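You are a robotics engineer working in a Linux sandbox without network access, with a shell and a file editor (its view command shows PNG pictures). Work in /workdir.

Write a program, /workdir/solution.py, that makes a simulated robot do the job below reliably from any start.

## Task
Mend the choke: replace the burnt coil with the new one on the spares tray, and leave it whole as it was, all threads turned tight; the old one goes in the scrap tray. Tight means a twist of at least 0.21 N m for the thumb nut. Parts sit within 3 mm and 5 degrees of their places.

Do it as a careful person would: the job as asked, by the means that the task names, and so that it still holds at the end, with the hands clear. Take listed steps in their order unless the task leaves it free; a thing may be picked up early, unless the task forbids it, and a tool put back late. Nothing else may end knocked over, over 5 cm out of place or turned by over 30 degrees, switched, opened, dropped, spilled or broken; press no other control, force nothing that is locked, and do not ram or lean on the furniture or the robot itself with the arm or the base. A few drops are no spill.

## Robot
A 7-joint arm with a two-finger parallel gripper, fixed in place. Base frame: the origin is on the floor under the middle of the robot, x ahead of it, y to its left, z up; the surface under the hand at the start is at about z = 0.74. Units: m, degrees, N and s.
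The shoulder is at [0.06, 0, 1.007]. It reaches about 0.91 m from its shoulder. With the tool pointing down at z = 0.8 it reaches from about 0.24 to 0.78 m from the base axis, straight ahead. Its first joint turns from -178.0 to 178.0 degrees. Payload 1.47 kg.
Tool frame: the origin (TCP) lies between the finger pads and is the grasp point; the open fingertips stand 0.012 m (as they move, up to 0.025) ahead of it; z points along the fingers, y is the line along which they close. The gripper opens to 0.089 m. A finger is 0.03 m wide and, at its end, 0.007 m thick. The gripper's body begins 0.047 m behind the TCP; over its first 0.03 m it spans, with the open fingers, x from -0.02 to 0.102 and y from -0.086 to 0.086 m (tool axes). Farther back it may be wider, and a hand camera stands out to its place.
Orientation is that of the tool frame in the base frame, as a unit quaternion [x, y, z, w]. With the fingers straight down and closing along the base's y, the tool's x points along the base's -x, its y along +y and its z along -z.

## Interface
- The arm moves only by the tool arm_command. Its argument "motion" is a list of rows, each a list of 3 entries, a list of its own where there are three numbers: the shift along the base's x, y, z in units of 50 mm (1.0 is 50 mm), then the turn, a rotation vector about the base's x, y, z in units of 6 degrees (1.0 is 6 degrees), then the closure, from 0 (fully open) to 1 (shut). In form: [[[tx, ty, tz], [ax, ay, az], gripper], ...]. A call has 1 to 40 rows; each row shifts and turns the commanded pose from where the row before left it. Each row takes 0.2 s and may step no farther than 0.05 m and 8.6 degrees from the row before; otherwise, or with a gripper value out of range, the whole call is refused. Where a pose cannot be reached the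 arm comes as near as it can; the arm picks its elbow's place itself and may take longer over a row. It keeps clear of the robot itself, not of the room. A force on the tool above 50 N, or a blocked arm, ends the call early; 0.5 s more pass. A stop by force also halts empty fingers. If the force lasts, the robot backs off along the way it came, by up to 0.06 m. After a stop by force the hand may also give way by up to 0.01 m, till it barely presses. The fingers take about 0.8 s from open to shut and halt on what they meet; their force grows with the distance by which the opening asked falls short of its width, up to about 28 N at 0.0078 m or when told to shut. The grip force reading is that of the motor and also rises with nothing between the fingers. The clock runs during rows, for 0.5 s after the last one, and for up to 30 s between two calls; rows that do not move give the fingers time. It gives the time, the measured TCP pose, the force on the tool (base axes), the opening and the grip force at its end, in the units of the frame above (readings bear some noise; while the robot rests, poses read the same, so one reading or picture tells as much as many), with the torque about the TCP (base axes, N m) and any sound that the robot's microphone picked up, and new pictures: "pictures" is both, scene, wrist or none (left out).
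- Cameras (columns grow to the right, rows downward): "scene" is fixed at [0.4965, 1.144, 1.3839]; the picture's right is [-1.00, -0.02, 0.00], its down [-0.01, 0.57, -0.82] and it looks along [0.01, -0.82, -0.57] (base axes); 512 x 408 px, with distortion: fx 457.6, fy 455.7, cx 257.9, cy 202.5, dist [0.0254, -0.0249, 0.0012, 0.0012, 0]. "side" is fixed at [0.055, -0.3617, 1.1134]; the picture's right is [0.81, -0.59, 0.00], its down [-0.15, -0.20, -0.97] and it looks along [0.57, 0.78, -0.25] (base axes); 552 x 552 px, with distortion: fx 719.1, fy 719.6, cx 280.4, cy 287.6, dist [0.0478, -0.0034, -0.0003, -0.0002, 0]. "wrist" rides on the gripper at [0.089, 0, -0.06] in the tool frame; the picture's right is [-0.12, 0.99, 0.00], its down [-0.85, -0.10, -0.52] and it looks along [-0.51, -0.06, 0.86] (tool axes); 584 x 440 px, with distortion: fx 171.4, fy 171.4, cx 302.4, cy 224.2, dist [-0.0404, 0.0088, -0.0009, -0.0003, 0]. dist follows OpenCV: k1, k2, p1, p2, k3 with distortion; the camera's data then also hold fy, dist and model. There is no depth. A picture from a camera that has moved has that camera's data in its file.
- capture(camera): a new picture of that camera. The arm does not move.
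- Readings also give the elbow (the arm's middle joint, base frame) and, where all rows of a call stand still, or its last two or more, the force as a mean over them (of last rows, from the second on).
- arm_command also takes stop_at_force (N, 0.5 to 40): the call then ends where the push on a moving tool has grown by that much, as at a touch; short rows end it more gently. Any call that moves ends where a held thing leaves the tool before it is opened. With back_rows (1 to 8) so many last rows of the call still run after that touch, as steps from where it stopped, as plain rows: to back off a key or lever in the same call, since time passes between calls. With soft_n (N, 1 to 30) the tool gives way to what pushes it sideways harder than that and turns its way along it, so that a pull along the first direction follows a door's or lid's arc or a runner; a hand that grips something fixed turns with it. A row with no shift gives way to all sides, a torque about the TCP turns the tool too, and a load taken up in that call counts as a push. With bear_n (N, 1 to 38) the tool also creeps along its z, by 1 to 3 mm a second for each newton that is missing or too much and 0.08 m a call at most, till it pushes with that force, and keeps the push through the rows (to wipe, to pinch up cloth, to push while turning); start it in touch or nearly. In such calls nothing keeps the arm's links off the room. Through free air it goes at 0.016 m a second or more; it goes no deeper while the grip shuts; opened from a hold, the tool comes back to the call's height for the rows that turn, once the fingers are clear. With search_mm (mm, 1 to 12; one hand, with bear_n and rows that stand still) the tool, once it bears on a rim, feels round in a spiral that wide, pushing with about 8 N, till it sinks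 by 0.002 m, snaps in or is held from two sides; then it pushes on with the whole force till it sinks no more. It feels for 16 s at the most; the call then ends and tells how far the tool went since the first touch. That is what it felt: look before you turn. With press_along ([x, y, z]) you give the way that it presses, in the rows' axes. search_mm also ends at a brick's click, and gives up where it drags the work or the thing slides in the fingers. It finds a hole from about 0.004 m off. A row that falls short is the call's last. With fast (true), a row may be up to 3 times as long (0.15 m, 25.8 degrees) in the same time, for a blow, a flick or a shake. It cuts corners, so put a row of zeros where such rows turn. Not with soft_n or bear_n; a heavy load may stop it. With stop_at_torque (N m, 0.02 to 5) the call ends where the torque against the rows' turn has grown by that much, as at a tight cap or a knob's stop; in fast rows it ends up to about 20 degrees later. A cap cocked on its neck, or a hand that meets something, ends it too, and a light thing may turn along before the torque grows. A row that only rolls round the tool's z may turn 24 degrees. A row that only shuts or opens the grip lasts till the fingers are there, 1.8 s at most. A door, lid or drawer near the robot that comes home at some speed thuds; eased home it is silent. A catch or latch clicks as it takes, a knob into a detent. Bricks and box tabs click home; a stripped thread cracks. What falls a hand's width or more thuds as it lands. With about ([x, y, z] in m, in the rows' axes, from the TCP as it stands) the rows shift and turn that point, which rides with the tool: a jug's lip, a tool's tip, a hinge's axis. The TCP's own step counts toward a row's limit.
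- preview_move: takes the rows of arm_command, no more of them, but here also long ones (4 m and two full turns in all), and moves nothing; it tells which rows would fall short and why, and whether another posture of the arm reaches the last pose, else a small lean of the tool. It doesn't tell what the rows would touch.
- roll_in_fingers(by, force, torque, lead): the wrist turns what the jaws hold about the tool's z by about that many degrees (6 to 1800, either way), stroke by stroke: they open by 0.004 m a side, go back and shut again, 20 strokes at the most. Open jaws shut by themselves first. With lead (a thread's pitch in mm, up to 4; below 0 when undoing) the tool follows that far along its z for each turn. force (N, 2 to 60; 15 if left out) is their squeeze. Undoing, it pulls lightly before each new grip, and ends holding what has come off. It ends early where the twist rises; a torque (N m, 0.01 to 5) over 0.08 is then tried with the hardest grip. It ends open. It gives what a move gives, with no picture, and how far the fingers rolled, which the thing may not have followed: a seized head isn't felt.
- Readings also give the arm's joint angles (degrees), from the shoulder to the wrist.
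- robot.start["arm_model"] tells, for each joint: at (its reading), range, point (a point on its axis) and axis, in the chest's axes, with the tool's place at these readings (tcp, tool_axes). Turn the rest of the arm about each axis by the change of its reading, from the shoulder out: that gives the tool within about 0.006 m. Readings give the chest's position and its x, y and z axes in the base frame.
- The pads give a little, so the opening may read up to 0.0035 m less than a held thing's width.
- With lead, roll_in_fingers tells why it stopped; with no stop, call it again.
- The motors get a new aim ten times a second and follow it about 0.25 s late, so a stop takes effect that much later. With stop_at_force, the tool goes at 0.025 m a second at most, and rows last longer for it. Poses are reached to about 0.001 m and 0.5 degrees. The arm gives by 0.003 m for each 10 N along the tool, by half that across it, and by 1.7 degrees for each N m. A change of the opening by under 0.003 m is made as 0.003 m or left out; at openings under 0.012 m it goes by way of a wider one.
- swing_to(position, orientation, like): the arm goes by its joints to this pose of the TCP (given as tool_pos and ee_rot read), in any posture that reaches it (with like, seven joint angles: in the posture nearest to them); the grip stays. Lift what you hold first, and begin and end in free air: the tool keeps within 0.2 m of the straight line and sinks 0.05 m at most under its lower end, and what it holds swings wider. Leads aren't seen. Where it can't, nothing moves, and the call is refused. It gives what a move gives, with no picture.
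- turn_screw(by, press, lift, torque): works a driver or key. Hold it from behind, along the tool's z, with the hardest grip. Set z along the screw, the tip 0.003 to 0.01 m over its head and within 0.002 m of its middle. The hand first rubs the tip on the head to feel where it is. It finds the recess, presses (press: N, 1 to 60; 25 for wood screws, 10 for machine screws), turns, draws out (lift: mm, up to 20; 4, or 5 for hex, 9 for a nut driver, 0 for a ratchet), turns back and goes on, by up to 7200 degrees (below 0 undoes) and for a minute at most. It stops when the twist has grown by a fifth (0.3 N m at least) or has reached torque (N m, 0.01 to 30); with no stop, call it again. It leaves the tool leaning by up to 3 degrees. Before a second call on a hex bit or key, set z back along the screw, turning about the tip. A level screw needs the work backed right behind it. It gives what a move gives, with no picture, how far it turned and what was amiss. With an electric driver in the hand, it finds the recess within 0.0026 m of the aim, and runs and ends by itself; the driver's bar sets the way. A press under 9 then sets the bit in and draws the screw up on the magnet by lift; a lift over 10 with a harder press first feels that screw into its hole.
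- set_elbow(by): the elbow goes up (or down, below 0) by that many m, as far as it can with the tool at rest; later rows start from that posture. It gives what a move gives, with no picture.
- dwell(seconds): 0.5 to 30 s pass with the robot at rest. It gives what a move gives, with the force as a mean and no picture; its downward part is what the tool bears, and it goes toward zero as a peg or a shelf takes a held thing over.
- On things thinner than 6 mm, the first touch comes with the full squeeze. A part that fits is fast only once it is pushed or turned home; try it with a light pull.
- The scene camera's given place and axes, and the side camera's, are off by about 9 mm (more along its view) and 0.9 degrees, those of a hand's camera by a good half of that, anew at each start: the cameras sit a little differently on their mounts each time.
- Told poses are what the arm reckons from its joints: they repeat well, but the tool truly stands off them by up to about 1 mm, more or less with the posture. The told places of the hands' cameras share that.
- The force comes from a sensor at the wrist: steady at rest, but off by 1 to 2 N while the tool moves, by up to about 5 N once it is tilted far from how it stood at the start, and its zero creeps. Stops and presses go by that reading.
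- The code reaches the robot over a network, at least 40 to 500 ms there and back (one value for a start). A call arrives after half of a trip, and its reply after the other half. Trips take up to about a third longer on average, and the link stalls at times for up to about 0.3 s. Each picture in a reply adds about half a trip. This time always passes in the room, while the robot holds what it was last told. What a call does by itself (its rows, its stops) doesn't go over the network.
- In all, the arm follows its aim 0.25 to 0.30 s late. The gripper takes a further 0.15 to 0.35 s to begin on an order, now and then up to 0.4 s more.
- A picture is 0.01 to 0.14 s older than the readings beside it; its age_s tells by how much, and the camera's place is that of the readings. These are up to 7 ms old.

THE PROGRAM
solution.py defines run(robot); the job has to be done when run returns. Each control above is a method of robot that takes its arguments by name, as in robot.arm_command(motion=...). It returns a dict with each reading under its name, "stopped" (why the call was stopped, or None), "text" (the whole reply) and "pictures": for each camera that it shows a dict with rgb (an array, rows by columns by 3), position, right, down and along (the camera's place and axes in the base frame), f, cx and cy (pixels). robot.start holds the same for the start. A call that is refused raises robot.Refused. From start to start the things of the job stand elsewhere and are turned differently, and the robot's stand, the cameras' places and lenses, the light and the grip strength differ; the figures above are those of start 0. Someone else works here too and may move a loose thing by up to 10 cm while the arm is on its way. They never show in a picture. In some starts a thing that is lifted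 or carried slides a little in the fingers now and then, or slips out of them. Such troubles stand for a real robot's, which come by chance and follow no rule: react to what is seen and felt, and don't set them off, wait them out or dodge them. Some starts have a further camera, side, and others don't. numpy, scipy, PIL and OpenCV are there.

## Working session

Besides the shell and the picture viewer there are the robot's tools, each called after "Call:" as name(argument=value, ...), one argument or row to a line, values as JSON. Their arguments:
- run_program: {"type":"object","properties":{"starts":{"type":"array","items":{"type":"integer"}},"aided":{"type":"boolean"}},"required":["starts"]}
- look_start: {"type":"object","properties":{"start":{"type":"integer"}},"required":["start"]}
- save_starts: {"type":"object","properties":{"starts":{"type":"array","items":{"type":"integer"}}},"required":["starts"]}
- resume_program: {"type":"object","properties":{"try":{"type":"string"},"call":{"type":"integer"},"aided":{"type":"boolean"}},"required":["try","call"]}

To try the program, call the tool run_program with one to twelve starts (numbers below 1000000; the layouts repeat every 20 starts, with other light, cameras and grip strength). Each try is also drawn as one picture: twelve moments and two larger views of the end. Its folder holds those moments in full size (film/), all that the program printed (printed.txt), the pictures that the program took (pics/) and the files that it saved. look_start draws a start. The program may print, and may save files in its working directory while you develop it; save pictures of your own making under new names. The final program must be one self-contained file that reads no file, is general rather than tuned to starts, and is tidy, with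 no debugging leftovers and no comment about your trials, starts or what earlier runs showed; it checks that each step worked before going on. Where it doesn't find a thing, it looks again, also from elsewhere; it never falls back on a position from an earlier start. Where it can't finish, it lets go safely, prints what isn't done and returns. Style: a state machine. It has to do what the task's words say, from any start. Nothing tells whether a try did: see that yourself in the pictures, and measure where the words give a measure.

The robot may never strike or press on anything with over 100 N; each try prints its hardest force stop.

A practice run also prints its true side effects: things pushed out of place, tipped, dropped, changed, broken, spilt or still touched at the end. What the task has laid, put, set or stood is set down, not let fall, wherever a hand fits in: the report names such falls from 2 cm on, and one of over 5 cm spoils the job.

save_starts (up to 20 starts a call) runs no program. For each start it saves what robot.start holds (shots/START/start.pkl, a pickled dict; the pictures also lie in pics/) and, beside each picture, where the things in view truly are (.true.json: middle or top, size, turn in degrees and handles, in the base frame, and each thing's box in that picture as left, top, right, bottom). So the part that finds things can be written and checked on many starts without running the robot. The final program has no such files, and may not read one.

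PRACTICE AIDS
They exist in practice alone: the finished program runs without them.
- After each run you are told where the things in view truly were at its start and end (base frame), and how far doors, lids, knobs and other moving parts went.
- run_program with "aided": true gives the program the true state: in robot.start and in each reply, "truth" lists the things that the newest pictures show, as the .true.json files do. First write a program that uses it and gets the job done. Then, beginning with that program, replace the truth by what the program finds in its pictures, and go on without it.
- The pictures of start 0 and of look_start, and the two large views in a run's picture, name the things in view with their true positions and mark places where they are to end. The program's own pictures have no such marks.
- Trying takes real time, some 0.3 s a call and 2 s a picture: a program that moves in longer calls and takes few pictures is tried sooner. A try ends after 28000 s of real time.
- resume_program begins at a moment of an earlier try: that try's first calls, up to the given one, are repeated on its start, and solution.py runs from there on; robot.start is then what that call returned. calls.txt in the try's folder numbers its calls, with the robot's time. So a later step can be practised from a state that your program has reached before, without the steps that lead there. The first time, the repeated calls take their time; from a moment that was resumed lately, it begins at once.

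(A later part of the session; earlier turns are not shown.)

```bash
cd /workdir && ls runs | tail -2 && sed -n 50,135p src/50_skills.py && sed -i 's/_SEED = 1/_SEED = 2/' dev/exercise.py && dev/mk.sh dev dev/exercise.py
```

```text
028_start63
028_start67
            room = [body.distance(edges + rise * UP).min() for body in obstacles]
            if min(*room, pose.moved(up=rise).clearance(self.arm.opening, obstacles)) > 0.02:
                break
        return pose.position[2] + rise

    def go_over(self, pose):
        self.arm.travel(pose, self.lowest)

    # Looking

    def look_over(self, pose, rise=0.0, roll=0.0, advance=0.0):
        """A picture of what lies at the pose, from where the hand does not hide it."""
        roll = np.clip(pose.roll + roll, -135, 135)
        for tilt in (0, 15, 30, 45):
            lookout = (pose_with_roll(pose.position, roll / 4 if tilt else roll, tilt)
                       .moved(ahead=advance - 0.05 - 0.1 * np.sin(np.radians(tilt)))
                       .raised_to(self.bench.height + LOOKING_HEIGHT + rise))
            if lookout.stretch < MAX_STRETCH + 0.03:
                break
        self.go_over(self.bench.confined(lookout))
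        return self.arm.look()

    def look_round(self, body, find, sure):
        """The best sighting from the lookouts round the body, or the first one that is sure."""
        across = upright_pose(body.position, body.yaw + 90, min(body.shape.symmetry, 180) or 1)
        best = None
        for lookout in LOOKOUTS:
            best = best_of([best, find(self.look_over(across, *lookout), body)])
            if best and best.score > sure:
                break
        return best

    def track(self, name, body, *finders, sure=0.0):
        """Sights the body where it was last, and goes after it if it has been moved."""
        for find in finders:
            last = body
            for _ in range(4):
                found = self.look_round(last, find, sure)
                if not found:
                    break
                if length(found.position - last.position) < 0.02:
                    return found
                last = found
        raise Trouble(f"the {name} is not to be found")

    def sight_choke(self, freedom=MEASURED):
        """Finds the choke with the parts that should be on it."""
        def find(view, choke):
            return (locate(view, [choke], 0.02, freedom, yaw_range=10)
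                    or locate(view, [choke], 0.15, freedom, least_support=0.57))

        self.bench.core = self.track("choke", self.bench.choke, find)

    def sight_scrap_tray(self):
        self.bench.scrap_tray = self.track("scrap tray", self.bench.scrap_tray,
                                           lambda view, tray: spot([view], tray, 0.15))

    def sight(self, part):
        """Finds the loose part as it was left, or else however it lies on the bench or choke."""
        bench = self.bench

        def find_on_bench(view, body):
            view.blockers += bench.blockers(part)
            unmoved = locate(view, [body], 0.02, LEVEL, yaw_range=10)
            if unmoved and unmoved.score > SURE:
                return unmoved
            tumbled = bench.ways_to_lie(part, at_height(body.position, bench.height))
            return best_of([unmoved, locate(view, tumbled, 0.3, TUMBLED)])

        def find_on_choke(view, _):
            view.blockers += bench.blockers(part)
            ledges = [bench.core.to_world((0, 0, z)) for z in (COIL_SEAT, YOKE_SEAT, NUT_SEAT)]
            return locate(view, bench.ways_to_lie(part, *ledges), 0.07, TUMBLED)

        part.body = self.track(part.name, part.body, find_on_bench, find_on_choke, sure=SURE)

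    def sight_closely(self, part):
        """Brings the open hand close over the loose part, sees how it lies and gives the grip."""
        arm, bench = self.arm, self.bench
        for _ in range(4):
            heading, tilt, along = bench.grip_on(part)
            near = bench.close_lookout(part, heading, tilt)
            self.go_over(near)
            arm.open(width_of(part.body) + GAPE)
            arm.approach(near)
            view = arm.look()
1764 solution.py
```

```bash
cd /workdir && ls && cat dev/mk.sh && cat dev/exercise.py && wc -l src/*.py solution.py
```

```text
dev
pics
runs
shots
solution.py
src
start0
view
#!/bin/sh
# mk.sh dev|final
cd /workdir
if [ "$1" = final ]; then cat src/*.py > solution.py; else cat src/*.py dev/log.py $2 > solution.py; fi
python3 -c "import ast;ast.parse(open('solution.py').read())" && python3 -c "exec(open('solution.py').read())" && wc -l solution.py

# ---- DEV ONLY: lets parts fall, again and again, to practise the recovery
_QUIET = True; _ROUNDS = 12
def _drop(j, part, rng):
    arm, hand, bench = j.arm, j.hand, j.bench
    j.take_squarely(part)
    leg = bench.on_leg(part, 0).position; here = at_height(arm.position, leg[2]); share = rng.uniform(0, .85)
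    if length(leg - here) * (1 - share) < .04: share = .5
    hand.go_over(pose_with_roll(here + (leg - here) * share, arm.roll * (1 - share)))
    rv = turn_z(rng.uniform(0, 360)) @ (rng.uniform(10, 35), 0, 0)
    arm.send(arm.rows(.01 * UP, rv)); arm.open(arm.opening + .02); arm.send(arm.rows(.01 * UP, -rv))
    hand.release(); hand.go_over(arm.pose)
def _exercise(j):
    b = j.bench; rng = np.random.default_rng(int(abs(np.sum(j.robot.start['pictures']['wrist']['rgb']))) + _SEED)
    parts = [b.burnt, b.spare, b.yoke, b.nuts[0], b.nuts[1]]; out = []
    for i in range(_ROUNDS):
        if not parts or j.robot.last['clock'] > _UNTIL: break
        part = parts[i % len(parts)]; dropped = False; fails = 0; t0 = j.robot.last['clock']; n0 = j.robot.n
        while fails < 4:
            if j.robot.last['clock'] - t0 > 600: fails = 4; break
            try:
                if fails: j.recover()
                if not dropped: _drop(j, part, rng); dropped = True; n0 = j.robot.n; t0 = j.robot.last['clock']; print('DROPPED ' + part.name)
                if part is b.burnt: _scrap(j); break
                j.take_squarely(part); j.hand.park(); break
            except (Trouble, j.robot.Refused) as e: print(f'EX: {e}'); fails += 1
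        out.append(f"{'burnt' if part is b.burnt else part.name[-4:].strip()}#{n0}:{'LOST' if fails == 4 else fails}/{j.robot.last['clock'] - t0:.0f}s"); print('RESULT ' + out[-1])
        if fails == 4 or part is b.burnt:
            parts.remove(part)
            with suppress(Trouble): j.recover()
    _sys.stdout.write(' '.join(out) + '\n')
    return State.DONE
_scrap = Job.scrap_burnt_coil; _SEED = 2; _UNTIL = 2000
Job.scrap_burnt_coil = _exercise
   358 src/10_model.py
   340 src/20_vision.py
   238 src/30_arm.py
   166 src/40_bench.py
   316 src/50_skills.py
   251 src/60_job.py
  1764 solution.py
  3433 total
```

```bash
cd /workdir && cat src/10_model.py src/30_arm.py
```

```text
"""Mend the choke: swap its burnt coil for the spare one.

Things are found by their colours and then measured by fitting their edges to
the hand camera's pictures. A state machine takes the choke apart and builds
it up again, and checks every step by sight and by feel.
"""
from contextlib import suppress
from dataclasses import dataclass, field, replace
from enum import Enum, auto
from itertools import product

import cv2
import numpy as np
from scipy import ndimage
from scipy.spatial.transform import Rotation

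MM = 0.001
UP = np.array([0.0, 0.0, 1.0])

# The choke's proportions in mm; its true size is measured as one scale factor.
LEGS = GOOD_LEG, BURNT_LEG = -35.0, 35.0
PLATE_TOP, COIL_SEAT, YOKE_SEAT, NUT_SEAT, STUD_TOP = 8.0, 30.0, 82.0, 100.0, 112.0
TRAY_FLOOR = 4.0
ROUGH_BENCH_HEIGHT = 0.74


# ---------------------------------------------------------------- geometry

def turn(rotvec):
    """Rotation matrix of a rotation vector in degrees."""
    return cv2.Rodrigues(np.radians(np.asarray(rotvec, float)))[0]


def turn_z(angle):
    return turn(UP * angle)


def rotvec_of(matrix):
    return Rotation.from_matrix(matrix).as_rotvec(degrees=True)


def wrap(angle, period=360.0):
    return (angle + period / 2) % period - period / 2


def length(vector):
    return np.linalg.norm(vector, axis=-1)


def bearing(vector):
    return np.degrees(np.arctan2(vector[1], vector[0]))


def at_height(point, z):
    return np.array([point[0], point[1], z])


def ramp(value, low, high):
    return np.clip((value - low) / (high - low), 0.0, 1.0)


def square_grid(middle, radius, step):
    """Level grid of points round the middle, indexed by x and then y."""
    ticks = np.arange(-radius, radius + step / 2, step)
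    return middle + np.stack(np.meshgrid(ticks, ticks, [0.0], indexing="ij"), axis=-1)[:, :, 0]


def segment(start, end, step=3.0):
    """Samples of a straight edge; a row is a point and its tangent."""
    start, end = np.array(start, float), np.array(end, float)
    span = length(end - start)
    tangent = (end - start) / span
    along = np.linspace(2.0, span - 2.0, max(2, int(span / step)))
    return np.hstack([start + along[:, None] * tangent, np.tile(tangent, (len(along), 1))])


def corners(half_x, half_y, z, x=0.0):
    return [(x + a * half_x, b * half_y, z) for a, b in ((1, 1), (-1, 1), (-1, -1), (1, -1))]


def rectangle(half_x, half_y, z, x=0.0, step=3.0):
    points = corners(half_x, half_y, z, x)
    return np.vstack([segment(points[i - 1], points[i], step) for i in range(4)])


def uprights(half_x, half_y, low, high, x=0.0):
    ends = zip(corners(half_x, half_y, low, x), corners(half_x, half_y, high, x))
    return np.vstack([segment(a, b) for a, b in ends])


def circle(radius, z, x=0.0, count=24):
    angle = np.linspace(0, 2 * np.pi, count, endpoint=False)
    cos, sin, zero = np.cos(angle), np.sin(angle), np.zeros(count)
    return np.column_stack([x + radius * cos, radius * sin, z + zero, -sin, cos, zero])


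def box(half_x, half_y, low, high, x=0.0, y=0.0):
    """A solid as a row: its middle, its half sizes and whether it is round."""
    return [x, y, (low + high) / 2, half_x, half_y, (high - low) / 2, False]


def cylinder(radius, low, high, x=0.0):
    return box(radius, radius, low, high, x)[:6] + [True]


# ---------------------------------------------------------------- models

class Shape:
    """A thing's model, in mm from the middle of its foot.

    edges are fitted exactly, loose_edges belong to parts with some play.
    patches are (colour, samples) pairs; the first one leads the search.
    symmetry is the least turn after which it looks the same, 0 if it is round.
    """

    def __init__(self, solids, edges=(), patches=(), symmetry=360.0, loose_edges=()):
        self.solids = np.vstack(solids).astype(float)
        self.edges = np.vstack([np.zeros((0, 6)), *edges])
        self.loose_edges = np.vstack([np.zeros((0, 6)), *loose_edges])
        self.patches = list(patches)
        self.symmetry = symmetry

    @property
    def outline(self):
        """The corners of all its solids' boxes."""
        signs = np.array(list(product((-1, 1), repeat=3)))[:, None]
        return (self.solids[:, :3] + signs * self.solids[:, 3:6]).reshape(-1, 3)

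    def shifted(self, x, z):
        by = np.array([x, 0, z, 0, 0, 0, 0])
        return Shape(self.solids + by, self.edges + by[:6],
                     [(colour, samples + by[:6]) for colour, samples in self.patches])

    def hides(self, points, eye):
        """Which of the points the shape hides from the eye."""
        half = self.solids[:, 3:6] - 0.3
        offset = points[:, None] - self.solids[:, :3]
        ray = (eye - points + 1e-9)[:, None]
        middle, reach = -offset / ray, half / np.abs(ray)
        enter, leave = (middle - reach).max(axis=2), (middle + reach).min(axis=2)
        offset, ray = offset[..., :2], ray[..., :2]
        nearest = -(offset * ray).sum(axis=2) / length(ray) ** 2
        miss = length(offset + nearest[..., None] * ray)
        chord = np.sqrt(np.maximum(half[:, 0] ** 2 - miss ** 2, 0)) / length(ray)
        chord = np.where(self.solids[:, 6] > 0, chord, np.inf)
        enter, leave = np.maximum(enter, nearest - chord), np.minimum(leave, nearest + chord)
        return np.any(np.maximum(enter, 0) < np.minimum(leave, 1), axis=1)

    def distance(self, points):
        """Signed distance of the points from the nearest of the solids' boxes."""
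        outside = np.abs(points[..., None, :] - self.solids[:, :3]) - self.solids[:, 3:6]
        return (length(np.maximum(outside, 0)) + np.minimum(outside.max(axis=-1), 0)).min(axis=-1)


class Posture(Shape):
    """A part's shape as it stands after a turn by a multiple of 90 degrees.

    The fingers take it along y, with their tips grip mm over its foot.
    righting is the tilt and the lean that tip it a quarter turn nearer to upright.
    """

    def __init__(self, part, rotvec, symmetry, grip, patches, righting=(0, 0)):
        self.part, self.axes = part, np.round(turn(rotvec))
        middles = part.solids[:, :3] @ self.axes.T
        halves = part.solids[:, 3:6] @ np.abs(self.axes.T)
        points, tangents = part.edges[:, :3] @ self.axes.T, part.edges[:, 3:] @ self.axes.T
        self.foot = at_height(middles[0], (middles - halves)[:, 2].min())
        super().__init__([np.column_stack([middles - self.foot, halves, part.solids[:, 6]])],
                         [np.hstack([points - self.foot, tangents])], patches, symmetry)
        self.width = 2 * halves[np.abs(self.solids[:, 0]) < 1, 1].max()
        self.grip, self.righting = grip, righting

    def hides(self, points, eye):
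        """The mouths of its bores count as hidden when they are seen nearly edge-on."""
        points, eye = (points + self.foot) @ self.axes, (eye + self.foot) @ self.axes
        at_bore = np.all(np.abs(points[:, :2]) < self.part.solids[0, 3:5] - 6, axis=1)
        edge_on = np.abs(eye - points)[:, 2] < 0.35 * length(eye - points)
        return self.part.hides(points, eye) | (at_bore & edge_on)


def level_patch(colour, *samples):
    """A colour that is expected at the samples; a row becomes a point and its normal."""
    points = np.vstack(samples)[:, :3]
    return colour, np.hstack([points, np.tile(UP, (len(points), 1))])


def upright_patch(colour, *samples):
    points, tangents = np.hsplit(np.vstack(samples), 2)
    return colour, np.hstack([points, np.cross(tangents, UP)])


def coil_postures(flange, tape, wire):
    """A coil of these colours, upright and on its side."""
    solids = [box(23, 23, 2, 46), box(25, 25, 0, 2), box(25, 25, 46, 48)]
    ends = ([rectangle(25, 25, z) for z in (0, 48)]
            + [rectangle(14.8, 14.8, z, step=2) for z in (0, 48)])
    upright = Posture(
        Shape(solids, ends + [rectangle(25, 25, z) for z in (2, 46)]),
        rotvec=(0, 0, 0), symmetry=90, grip=30,
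        patches=[level_patch(flange, rectangle(20, 20, 48, step=9)),
                 upright_patch(tape, *(rectangle(23.5, 23.5, z, step=11) for z in (19, 29))),
                 level_patch("not " + flange, rectangle(8, 8, 48, step=6)),
                 level_patch("border", rectangle(25, 25, 48, step=9)),
                 level_patch("border", rectangle(15, 15, 48, step=6))])
    on_side = Posture(
        Shape(solids, ends + [rectangle(23.5, 23.5, z) for z in (13, 35)]),
        rotvec=(0, 90, 0), symmetry=180, grip=15, righting=(77, 0),
        patches=[level_patch(tape, rectangle(7, 18, 48.5, step=6)),
                 *(level_patch(wire, rectangle(2, 18, 48.5, x, step=6)) for x in (-16, 16)),
                 level_patch("border", rectangle(24, 25, 50, step=9))])
    return upright, on_side


def nut_postures():
    """A thumb nut upright, on its rim and upside down."""
    nut = Shape([cylinder(14, 5, 15), cylinder(9, 0, 5)],
                [circle(13.5, z, count=48) for z in (5, 15)]
                + [circle(4.2, 15), circle(4.8, 0), circle(8.7, 0)])
    bore = level_patch("hole", circle(1.5, 15, count=5))
    halo = level_patch("not brass", circle(19, 10))
    upright = Posture(
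        nut, rotvec=(0, 0, 0), symmetry=0, grip=4,
        patches=[level_patch("brass", circle(9.5, 15, count=10)), bore, halo])
    on_rim = Posture(
        nut, rotvec=(0, 90, 0), symmetry=360, grip=6, righting=(77, 0),
        patches=[level_patch("brass", rectangle(3, 3, 28), rectangle(3, 9, 24.5)),
                 level_patch("brass", rectangle(1, 5, 23, -8)),
                 level_patch("not brass", rectangle(11, 18, 14, -2.5)),
                 level_patch("not brass", corners(1.5, 13, 14, -10))])
    upside_down = Posture(
        nut, rotvec=(0, 180, 0), symmetry=0, grip=2, righting=(77, 0),
        patches=[level_patch("brass", circle(11, 10, count=10)), bore, halo])
    return upright, on_rim, upside_down


def yoke_postures():
    """The yoke flat and on its side."""
    yoke = Shape([box(48, 13, 0, 18)],
                 [rectangle(48, 13, z) for z in (0, 18)] + [uprights(48, 13, 0, 18)]
                 + [circle(5, z, x, 36) for z in (0, 18) for x in LEGS])
    flat = Posture(
        yoke, rotvec=(0, 0, 0), symmetry=180, grip=3,
        patches=[*(level_patch("hole", circle(2, 18, x, 5)) for x in LEGS),
                 level_patch("steel", rectangle(20, 7, 18, step=8))])
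    on_side = Posture(
        yoke, rotvec=(90, 0, 0), symmetry=180, grip=17, righting=(0, 46),
        patches=[level_patch("steel", rectangle(42, 3, 26, step=8)),
                 *(level_patch("border", segment((-48, y, 26), (48, y, 26), 10)) for y in (-9, 9)),
                 *(level_patch("border", segment((x, -6, 26), (x, 6, 26), 4)) for x in (-48, 48))])
    return flat, on_side


def tray_shape(colour, half, height):
    """A square tray with a low rim."""
    rim, inside, outside = half - 2, half - 10, half + 12
    return Shape(
        solids=[box(half, half, 0, TRAY_FLOOR),
                *(box(2, half, 0, height, x=x) for x in (-rim, rim)),
                *(box(half, 2, 0, height, y=y) for y in (-rim, rim))],
        patches=[level_patch(colour, rectangle(inside, inside, height, step=12)),
                 level_patch("not " + colour, rectangle(outside, outside, height / 2, step=12))],
        symmetry=90.0)


def leaflet_shape():
    """A card that leans back from the middle of its front edge."""
    def strip(colour, left, right):
        return level_patch(colour, segment((left, 6, 8), (right, 6, 8), step=10))

    return Shape(
        solids=[box(215, 97 * (1 - share), 0, 270 * share, y=100 + 97 * share)
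                for share in np.linspace(0.05, 0.95, 10)],
        patches=[strip("white", -30, 30), strip("white", -190, 190),
                 strip("white", -210, -150), strip("not white", -280, -220),
                 strip("white", 150, 210), strip("not white", 220, 280),
                 level_patch("bench", segment((-190, -15, 0), (190, -15, 0), step=30))])


def choke_shape(mounted):
    """The core with the given (shape, x, z) parts on it; the burnt coil's leg is at +x."""
    parts = [(shape in NUT, shape.shifted(x, z))
             for shape, x, z in sorted(mounted, key=lambda item: (-item[2], item[1]))]
    patches = [patch for _, part in parts for patch in part.patches
               if not patch[0].startswith(("hole", "border", "not"))]
    return Shape(
        solids=[CORE.solids] + [part.solids for _, part in parts],
        edges=[CORE.edges] + [part.edges for firm, part in parts if firm],
        loose_edges=[part.edges for firm, part in parts if not firm],
        patches=patches + CORE.patches)


NUT, YOKE = nut_postures(), yoke_postures()
GOOD_COIL = coil_postures("white", "yellow", "copper")
BURNT_COIL = coil_postures("ashen", "dull", "sooty")
SCRAP_TRAY, SPARES_TRAY = tray_shape("red", 68, 28), tray_shape("deep blue", 64, 10)
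LEAFLET = leaflet_shape()

CORE = Shape(
    solids=[box(75, 42, 0, PLATE_TOP), box(48, 13, PLATE_TOP, COIL_SEAT)]
    + [box(13, 13, COIL_SEAT, YOKE_SEAT, x) for x in LEGS]
    + [cylinder(4, YOKE_SEAT, STUD_TOP, x) for x in LEGS],
    edges=[rectangle(75, 42, PLATE_TOP, step=5)]
    + [rectangle(13, 13, YOKE_SEAT, x) for x in LEGS]
    + [uprights(13, 13, COIL_SEAT, YOKE_SEAT, x) for x in LEGS]
    + [circle(3.4, STUD_TOP, x, 36) for x in LEGS],
    patches=[level_patch("blue", rectangle(70, 37, PLATE_TOP, step=14)),
             level_patch("bench", rectangle(92, 58, 0, step=25))])


@dataclass(frozen=True)
class Body:
    """A shape at a place in the base frame; score tells how well a picture bore that out."""
    shape: Shape
    position: np.ndarray
    axes: np.ndarray = field(default_factory=lambda: np.eye(3))
    scale: float = 1.0
    score: float = 0.0

    @property
    def yaw(self):
        return bearing(self.axes[:, 0])

    @property
    def outline(self):
        return self.to_world(self.shape.outline)

    def to_world(self, points):
        return self.position + np.asarray(points) @ self.axes.T * (self.scale * MM)

    def to_local(self, points):
        return (points - self.position) @ self.axes / (self.scale * MM)

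    def changed(self, by):
        """Shifted (mm), turned (degrees) and grown (per cent) by seven numbers."""
        return Body(self.shape, self.position + by[:3] * MM, turn(by[3:6]) @ self.axes,
                    self.scale * (1 + by[6] / 100))

    def hides(self, points, eye):
        return self.shape.hides(self.to_local(points), self.to_local(eye))

    def distance(self, points):
        return self.shape.distance(self.to_local(points)) * self.scale * MM


def tip_ahead(opening):
    """How far the fingertips stand ahead of the TCP; the fingers swing on links."""
    return np.sqrt(0.055 ** 2 - (opening / 2 - 0.009) ** 2) - 0.030


def hand_body(position, axes, opening):
    """What of the hand can stand in its own camera's view."""
    half, tip = opening / 2 / MM, tip_ahead(opening) / MM
    solids = [box(30, 50, -150, -44)]
    for side in (-1, 1):
        solids += [box(17, 5.5, tip - 48, tip + 2, y=side * (half + 3.5)),
                   box(12, 8, tip - 60, tip - 8, y=side * (half + 8)),
                   box(20, 26, -90, tip - 44, y=side * (half + 22))]
    return Body(Shape(solids), position, axes)


# ---------------------------------------------------------------- arm

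SHOULDER = np.array([0.06, 0.0, 1.007])
MIN_STRETCH, MAX_STRETCH = 0.25, 0.635
MAX_ROLL, MAX_TILT, STEEP_TILT = 150.0, 62.0, 37.0
SWING_HEIGHT = ROUGH_BENCH_HEIGHT + 0.22
WIDEST = 0.0888
GAPE = 0.022  # how much wider than a part the fingers open to take it
SIDEWAYS_STIFFNESS = 2500.0
STILL = [0.0, 0.0, 0.0]
DOWNWARD = np.diag([1.0, -1.0, -1.0])

# Balls that enclose the hand (x, y, z, radius in mm), and a finger from the inside of its tip.
HAND_BALLS = [(0, -28, -70, 28), (0, 28, -70, 28), (0, -15, -115, 45), (0, 15, -115, 45),
              (0, 0, -180, 50), (0, 0, -250, 55), (60, 0, -90, 20), (95, 0, -75, 25),
              (-45, 0, -100, 20)]
FINGER_BALLS = [(-9, 4, -6, 7), (9, 4, -6, 7), (0, 6, -27, 15), (0, 20, -60, 24)]


class Trouble(Exception):
    """A step did not work."""


@dataclass(frozen=True, eq=False)
class Pose:
    """A place of the TCP.

    heading is the bearing of the hand's camera side; tilt swings the fingers
    that way, and lean swings them to the left of it.
    """
    position: np.ndarray
    heading: float
    tilt: float = 0.0
    lean: float = 0.0

    @property
    def axes(self):
        return turn_z(self.heading) @ turn((self.lean, 0, 0)) @ turn((0, -self.tilt, 0)) @ DOWNWARD

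    @property
    def roll(self):
        """About the angle of the arm's last joint."""
        return wrap(bearing(self.position - SHOULDER) - self.heading)

    @property
    def wrist(self):
        """Where the forearm ends."""
        along = self.axes[:, 2]
        flange = self.position - 0.247 * along
        across = np.cross(along, np.cross(SHOULDER - flange, along))
        return flange + 0.076 * across / length(across)

    @property
    def stretch(self):
        return length(self.wrist - SHOULDER)

    @property
    def reachable(self):
        return MIN_STRETCH < self.stretch < MAX_STRETCH and abs(self.roll) <= MAX_ROLL

    def moved(self, up=0.0, ahead=0.0, left=0.0):
        return replace(self, position=self.position + turn_z(self.heading) @ (ahead, left, up))

    def raised_to(self, height):
        return self.moved(up=max(0.0, height - self.position[2]))

    def within_reach(self):
        """This pose, shifted towards or away from the robot as far as need be."""
        excess = self.stretch - np.clip(self.stretch, MIN_STRETCH, MAX_STRETCH)
        outward = turn_z(bearing(self.position - SHOULDER))[:, 0]
        return replace(self, position=self.position - excess * outward)

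    def clearance(self, opening, obstacles):
        """The least room between the obstacles and the hand or the forearm."""
        half, tip = opening / 2 / MM, tip_ahead(opening) / MM
        fingers = [(x, side * (half + y), tip + z, radius)
                   for x, y, z, radius in FINGER_BALLS for side in (-1, 1)]
        balls = np.array(HAND_BALLS + fingers) * MM
        forearm = np.linspace(self.wrist, (self.wrist + SHOULDER) / 2, 6)
        middles = np.vstack([self.position + balls[:, :3] @ self.axes.T, forearm])
        radii = np.append(balls[:, 3], [0.05] * len(forearm))
        return min((body.distance(middles) - radii).min() for body in obstacles)


def pose_with_roll(position, roll, tilt=0.0, lean=0.0):
    return Pose(position, bearing(position - SHOULDER) - roll, tilt, lean)


def upright_pose(position, heading, period=180.0):
    """Of the poses whose headings are whole periods from this one, that with the least roll."""
    return pose_with_roll(position, wrap(Pose(position, heading).roll, period))


class Arm:
    """Moves the robot and keeps its newest readings."""

    def __init__(self, robot):
        self.robot = robot
        self.closure, self.gripped_width = 0.0, 0.0
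        self.mount = np.zeros(6)
        self.white = white_of(robot.start["pictures"]["wrist"])
        self.idle_force, self.idle_twist = np.zeros(3), 0.0
        self.read(robot.start)

    def read(self, reply):
        """Takes in a move's readings; gives the reason if it was stopped."""
        self.position = np.array(reply["tool_pos"])
        self.axes = Rotation.from_quat(reply["ee_rot"]).as_matrix()
        self.joints = reply["joint angles"]
        self.force = np.array(reply.get("mean force", reply["wrist_force"]))
        self.twist = reply["moment"][2]
        self.opening = reply["grip_width"]
        stop = reply.get("stopped")
        if "left the tool" in str(stop) or self.opening < self.gripped_width - 0.007:
            self.gripped_width = 0.0
            raise Trouble("a part slipped out of the fingers")
        return stop

    @property
    def pose(self):
        turned = Rotation.from_matrix(self.axes @ DOWNWARD)
        heading, lean, dip = turned.as_euler("ZXY", degrees=True)
        return Pose(self.position, heading, -dip, lean)

    @property
    def roll(self):
        return self.joints[6] + wrap(self.pose.roll - self.joints[6])

    def look(self):
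        picture = self.robot.capture(camera="wrist")["pictures"]["wrist"]
        hand = hand_body(self.position, self.axes, self.opening)
        return View(picture, self.white, self.mount, [hand])

    def rows(self, shift=STILL, rotvec=STILL, step=0.04, turn_step=8.0):
        count = int(max(1, np.ceil(length(shift) / step), np.ceil(length(rotvec) / turn_step)))
        return [[(np.array(shift) / count / 0.05).tolist(),
                 (np.array(rotvec) / count / 6).tolist(), self.closure]] * count

    def send(self, rows, **guards):
        """Runs the rows; gives the reason if they were stopped."""
        for first in range(0, len(rows), 40):
            if stop := self.read(self.robot.arm_command(motion=rows[first:first + 40], **guards)):
                return stop
        return None

    def rest(self):
        """Stands still until the force and the twist read steadily."""
        self.send(self.rows() * 3)

    def tare(self):
        self.rest()
        self.idle_force, self.idle_twist = self.force, self.twist

    def open(self, width=WIDEST):
        self.closure, self.gripped_width = float(np.clip(1 - width / WIDEST, 0, 1)), 0.0
        self.send(self.rows())

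    def shut(self):
        self.open(0.0)
        self.gripped_width = self.opening

    def move(self, goal, step=0.02, **guards):
        """Straight to a pose close by."""
        rotvec = rotvec_of(goal.axes @ self.axes.T)
        return self.send(self.rows(goal.position - self.position, rotvec, step, 4.0), **guards)

    def approach(self, goal, tolerance=1.5 * MM):
        """Slowly to a pose among the things; after a touch near it the hand stays just clear."""
        for _ in range(3):
            stopped = self.move(goal, 5 * MM, stop_at_force=6)
            short = length(goal.position - self.position)
            if short > 0.01:
                raise Trouble("the hand did not get to its place")
            if stopped:
                goal = goal.raised_to(self.position[2] + 0.002)
            elif short < tolerance:
                break

    def ease(self, height, force=4.0, step=2 * MM):
        """Up or down until something holds, giving way sideways; tells if it got to the height."""
        for _ in range(8):
            before = self.position[2]
            if not self.send(self.rows((height - before) * UP, step=step), stop_at_force=force):
                return True
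            self.rest()
            if abs(self.position[2] - before) < MM:
                break
            self.send(self.rows(at_height(self.force - self.idle_force, 0) / SIDEWAYS_STIFFNESS))
        return False

    def spin(self, angle, rise=0.0, step=23.0, **guards):
        """Rolls the upright hand; a positive angle undoes a thread."""
        return self.send(self.rows(rise * UP, angle * UP, turn_step=step), **guards)

    def route(self, goal):
        """Poses along the straight way to the goal; they never wind up the wrist."""
        start = self.pose
        angles = np.array([(self.roll, start.tilt, start.lean), (goal.roll, goal.tilt, goal.lean)])
        count = 2 + int(max(length((goal.position - start.position)[:2]) / 0.03,
                            *np.ptp(angles, axis=0) / (6, 4, 4)))
        positions = np.linspace(start.position, goal.position, count)
        return [pose_with_roll(position, *turns).within_reach()
                for position, turns in zip(positions, np.linspace(*angles, count))]

    def follow(self, poses):
        """Through free air from pose to pose."""
        rows, before = [], self
        for pose in map(Pose.within_reach, poses):
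            rows += self.rows(pose.position - before.position, rotvec_of(pose.axes @ before.axes.T))
            before = pose
        if stop := self.send(rows):
            raise Trouble(f"the arm was stopped on its way ({stop})")

    def swing(self, goal):
        """By the joints to a pose, elbow up and forearm untwisted; tells if it could."""
        like = [bearing(goal.position - SHOULDER), 20, 0, 100, 0, 55 - goal.tilt, goal.roll]
        try:
            return not self.read(self.robot.swing_to(
                position=goal.position.tolist(), like=[float(angle) for angle in like],
                orientation=Rotation.from_matrix(goal.axes).as_quat().tolist()))
        except self.robot.Refused:
            return False

    def travel(self, goal, lowest):
        """To any pose; lowest gives the least height at which the hand may pass a pose.

        With a steeply tilted hand the arm swings, as a straight move can turn the forearm over.
        """
        route = self.route(goal)
        heights = ndimage.maximum_filter1d([lowest(pose) for pose in route], 3)
        route = [pose.raised_to(height) for pose, height in zip(route, heights)]
        if max(self.pose.tilt, goal.tilt) > STEEP_TILT or abs(self.joints[4]) > 100:
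            self.follow([self.pose.raised_to(SWING_HEIGHT)])
            if self.swing(goal.raised_to(SWING_HEIGHT).within_reach()):
                route = route[-1:]
        self.follow(route)
```

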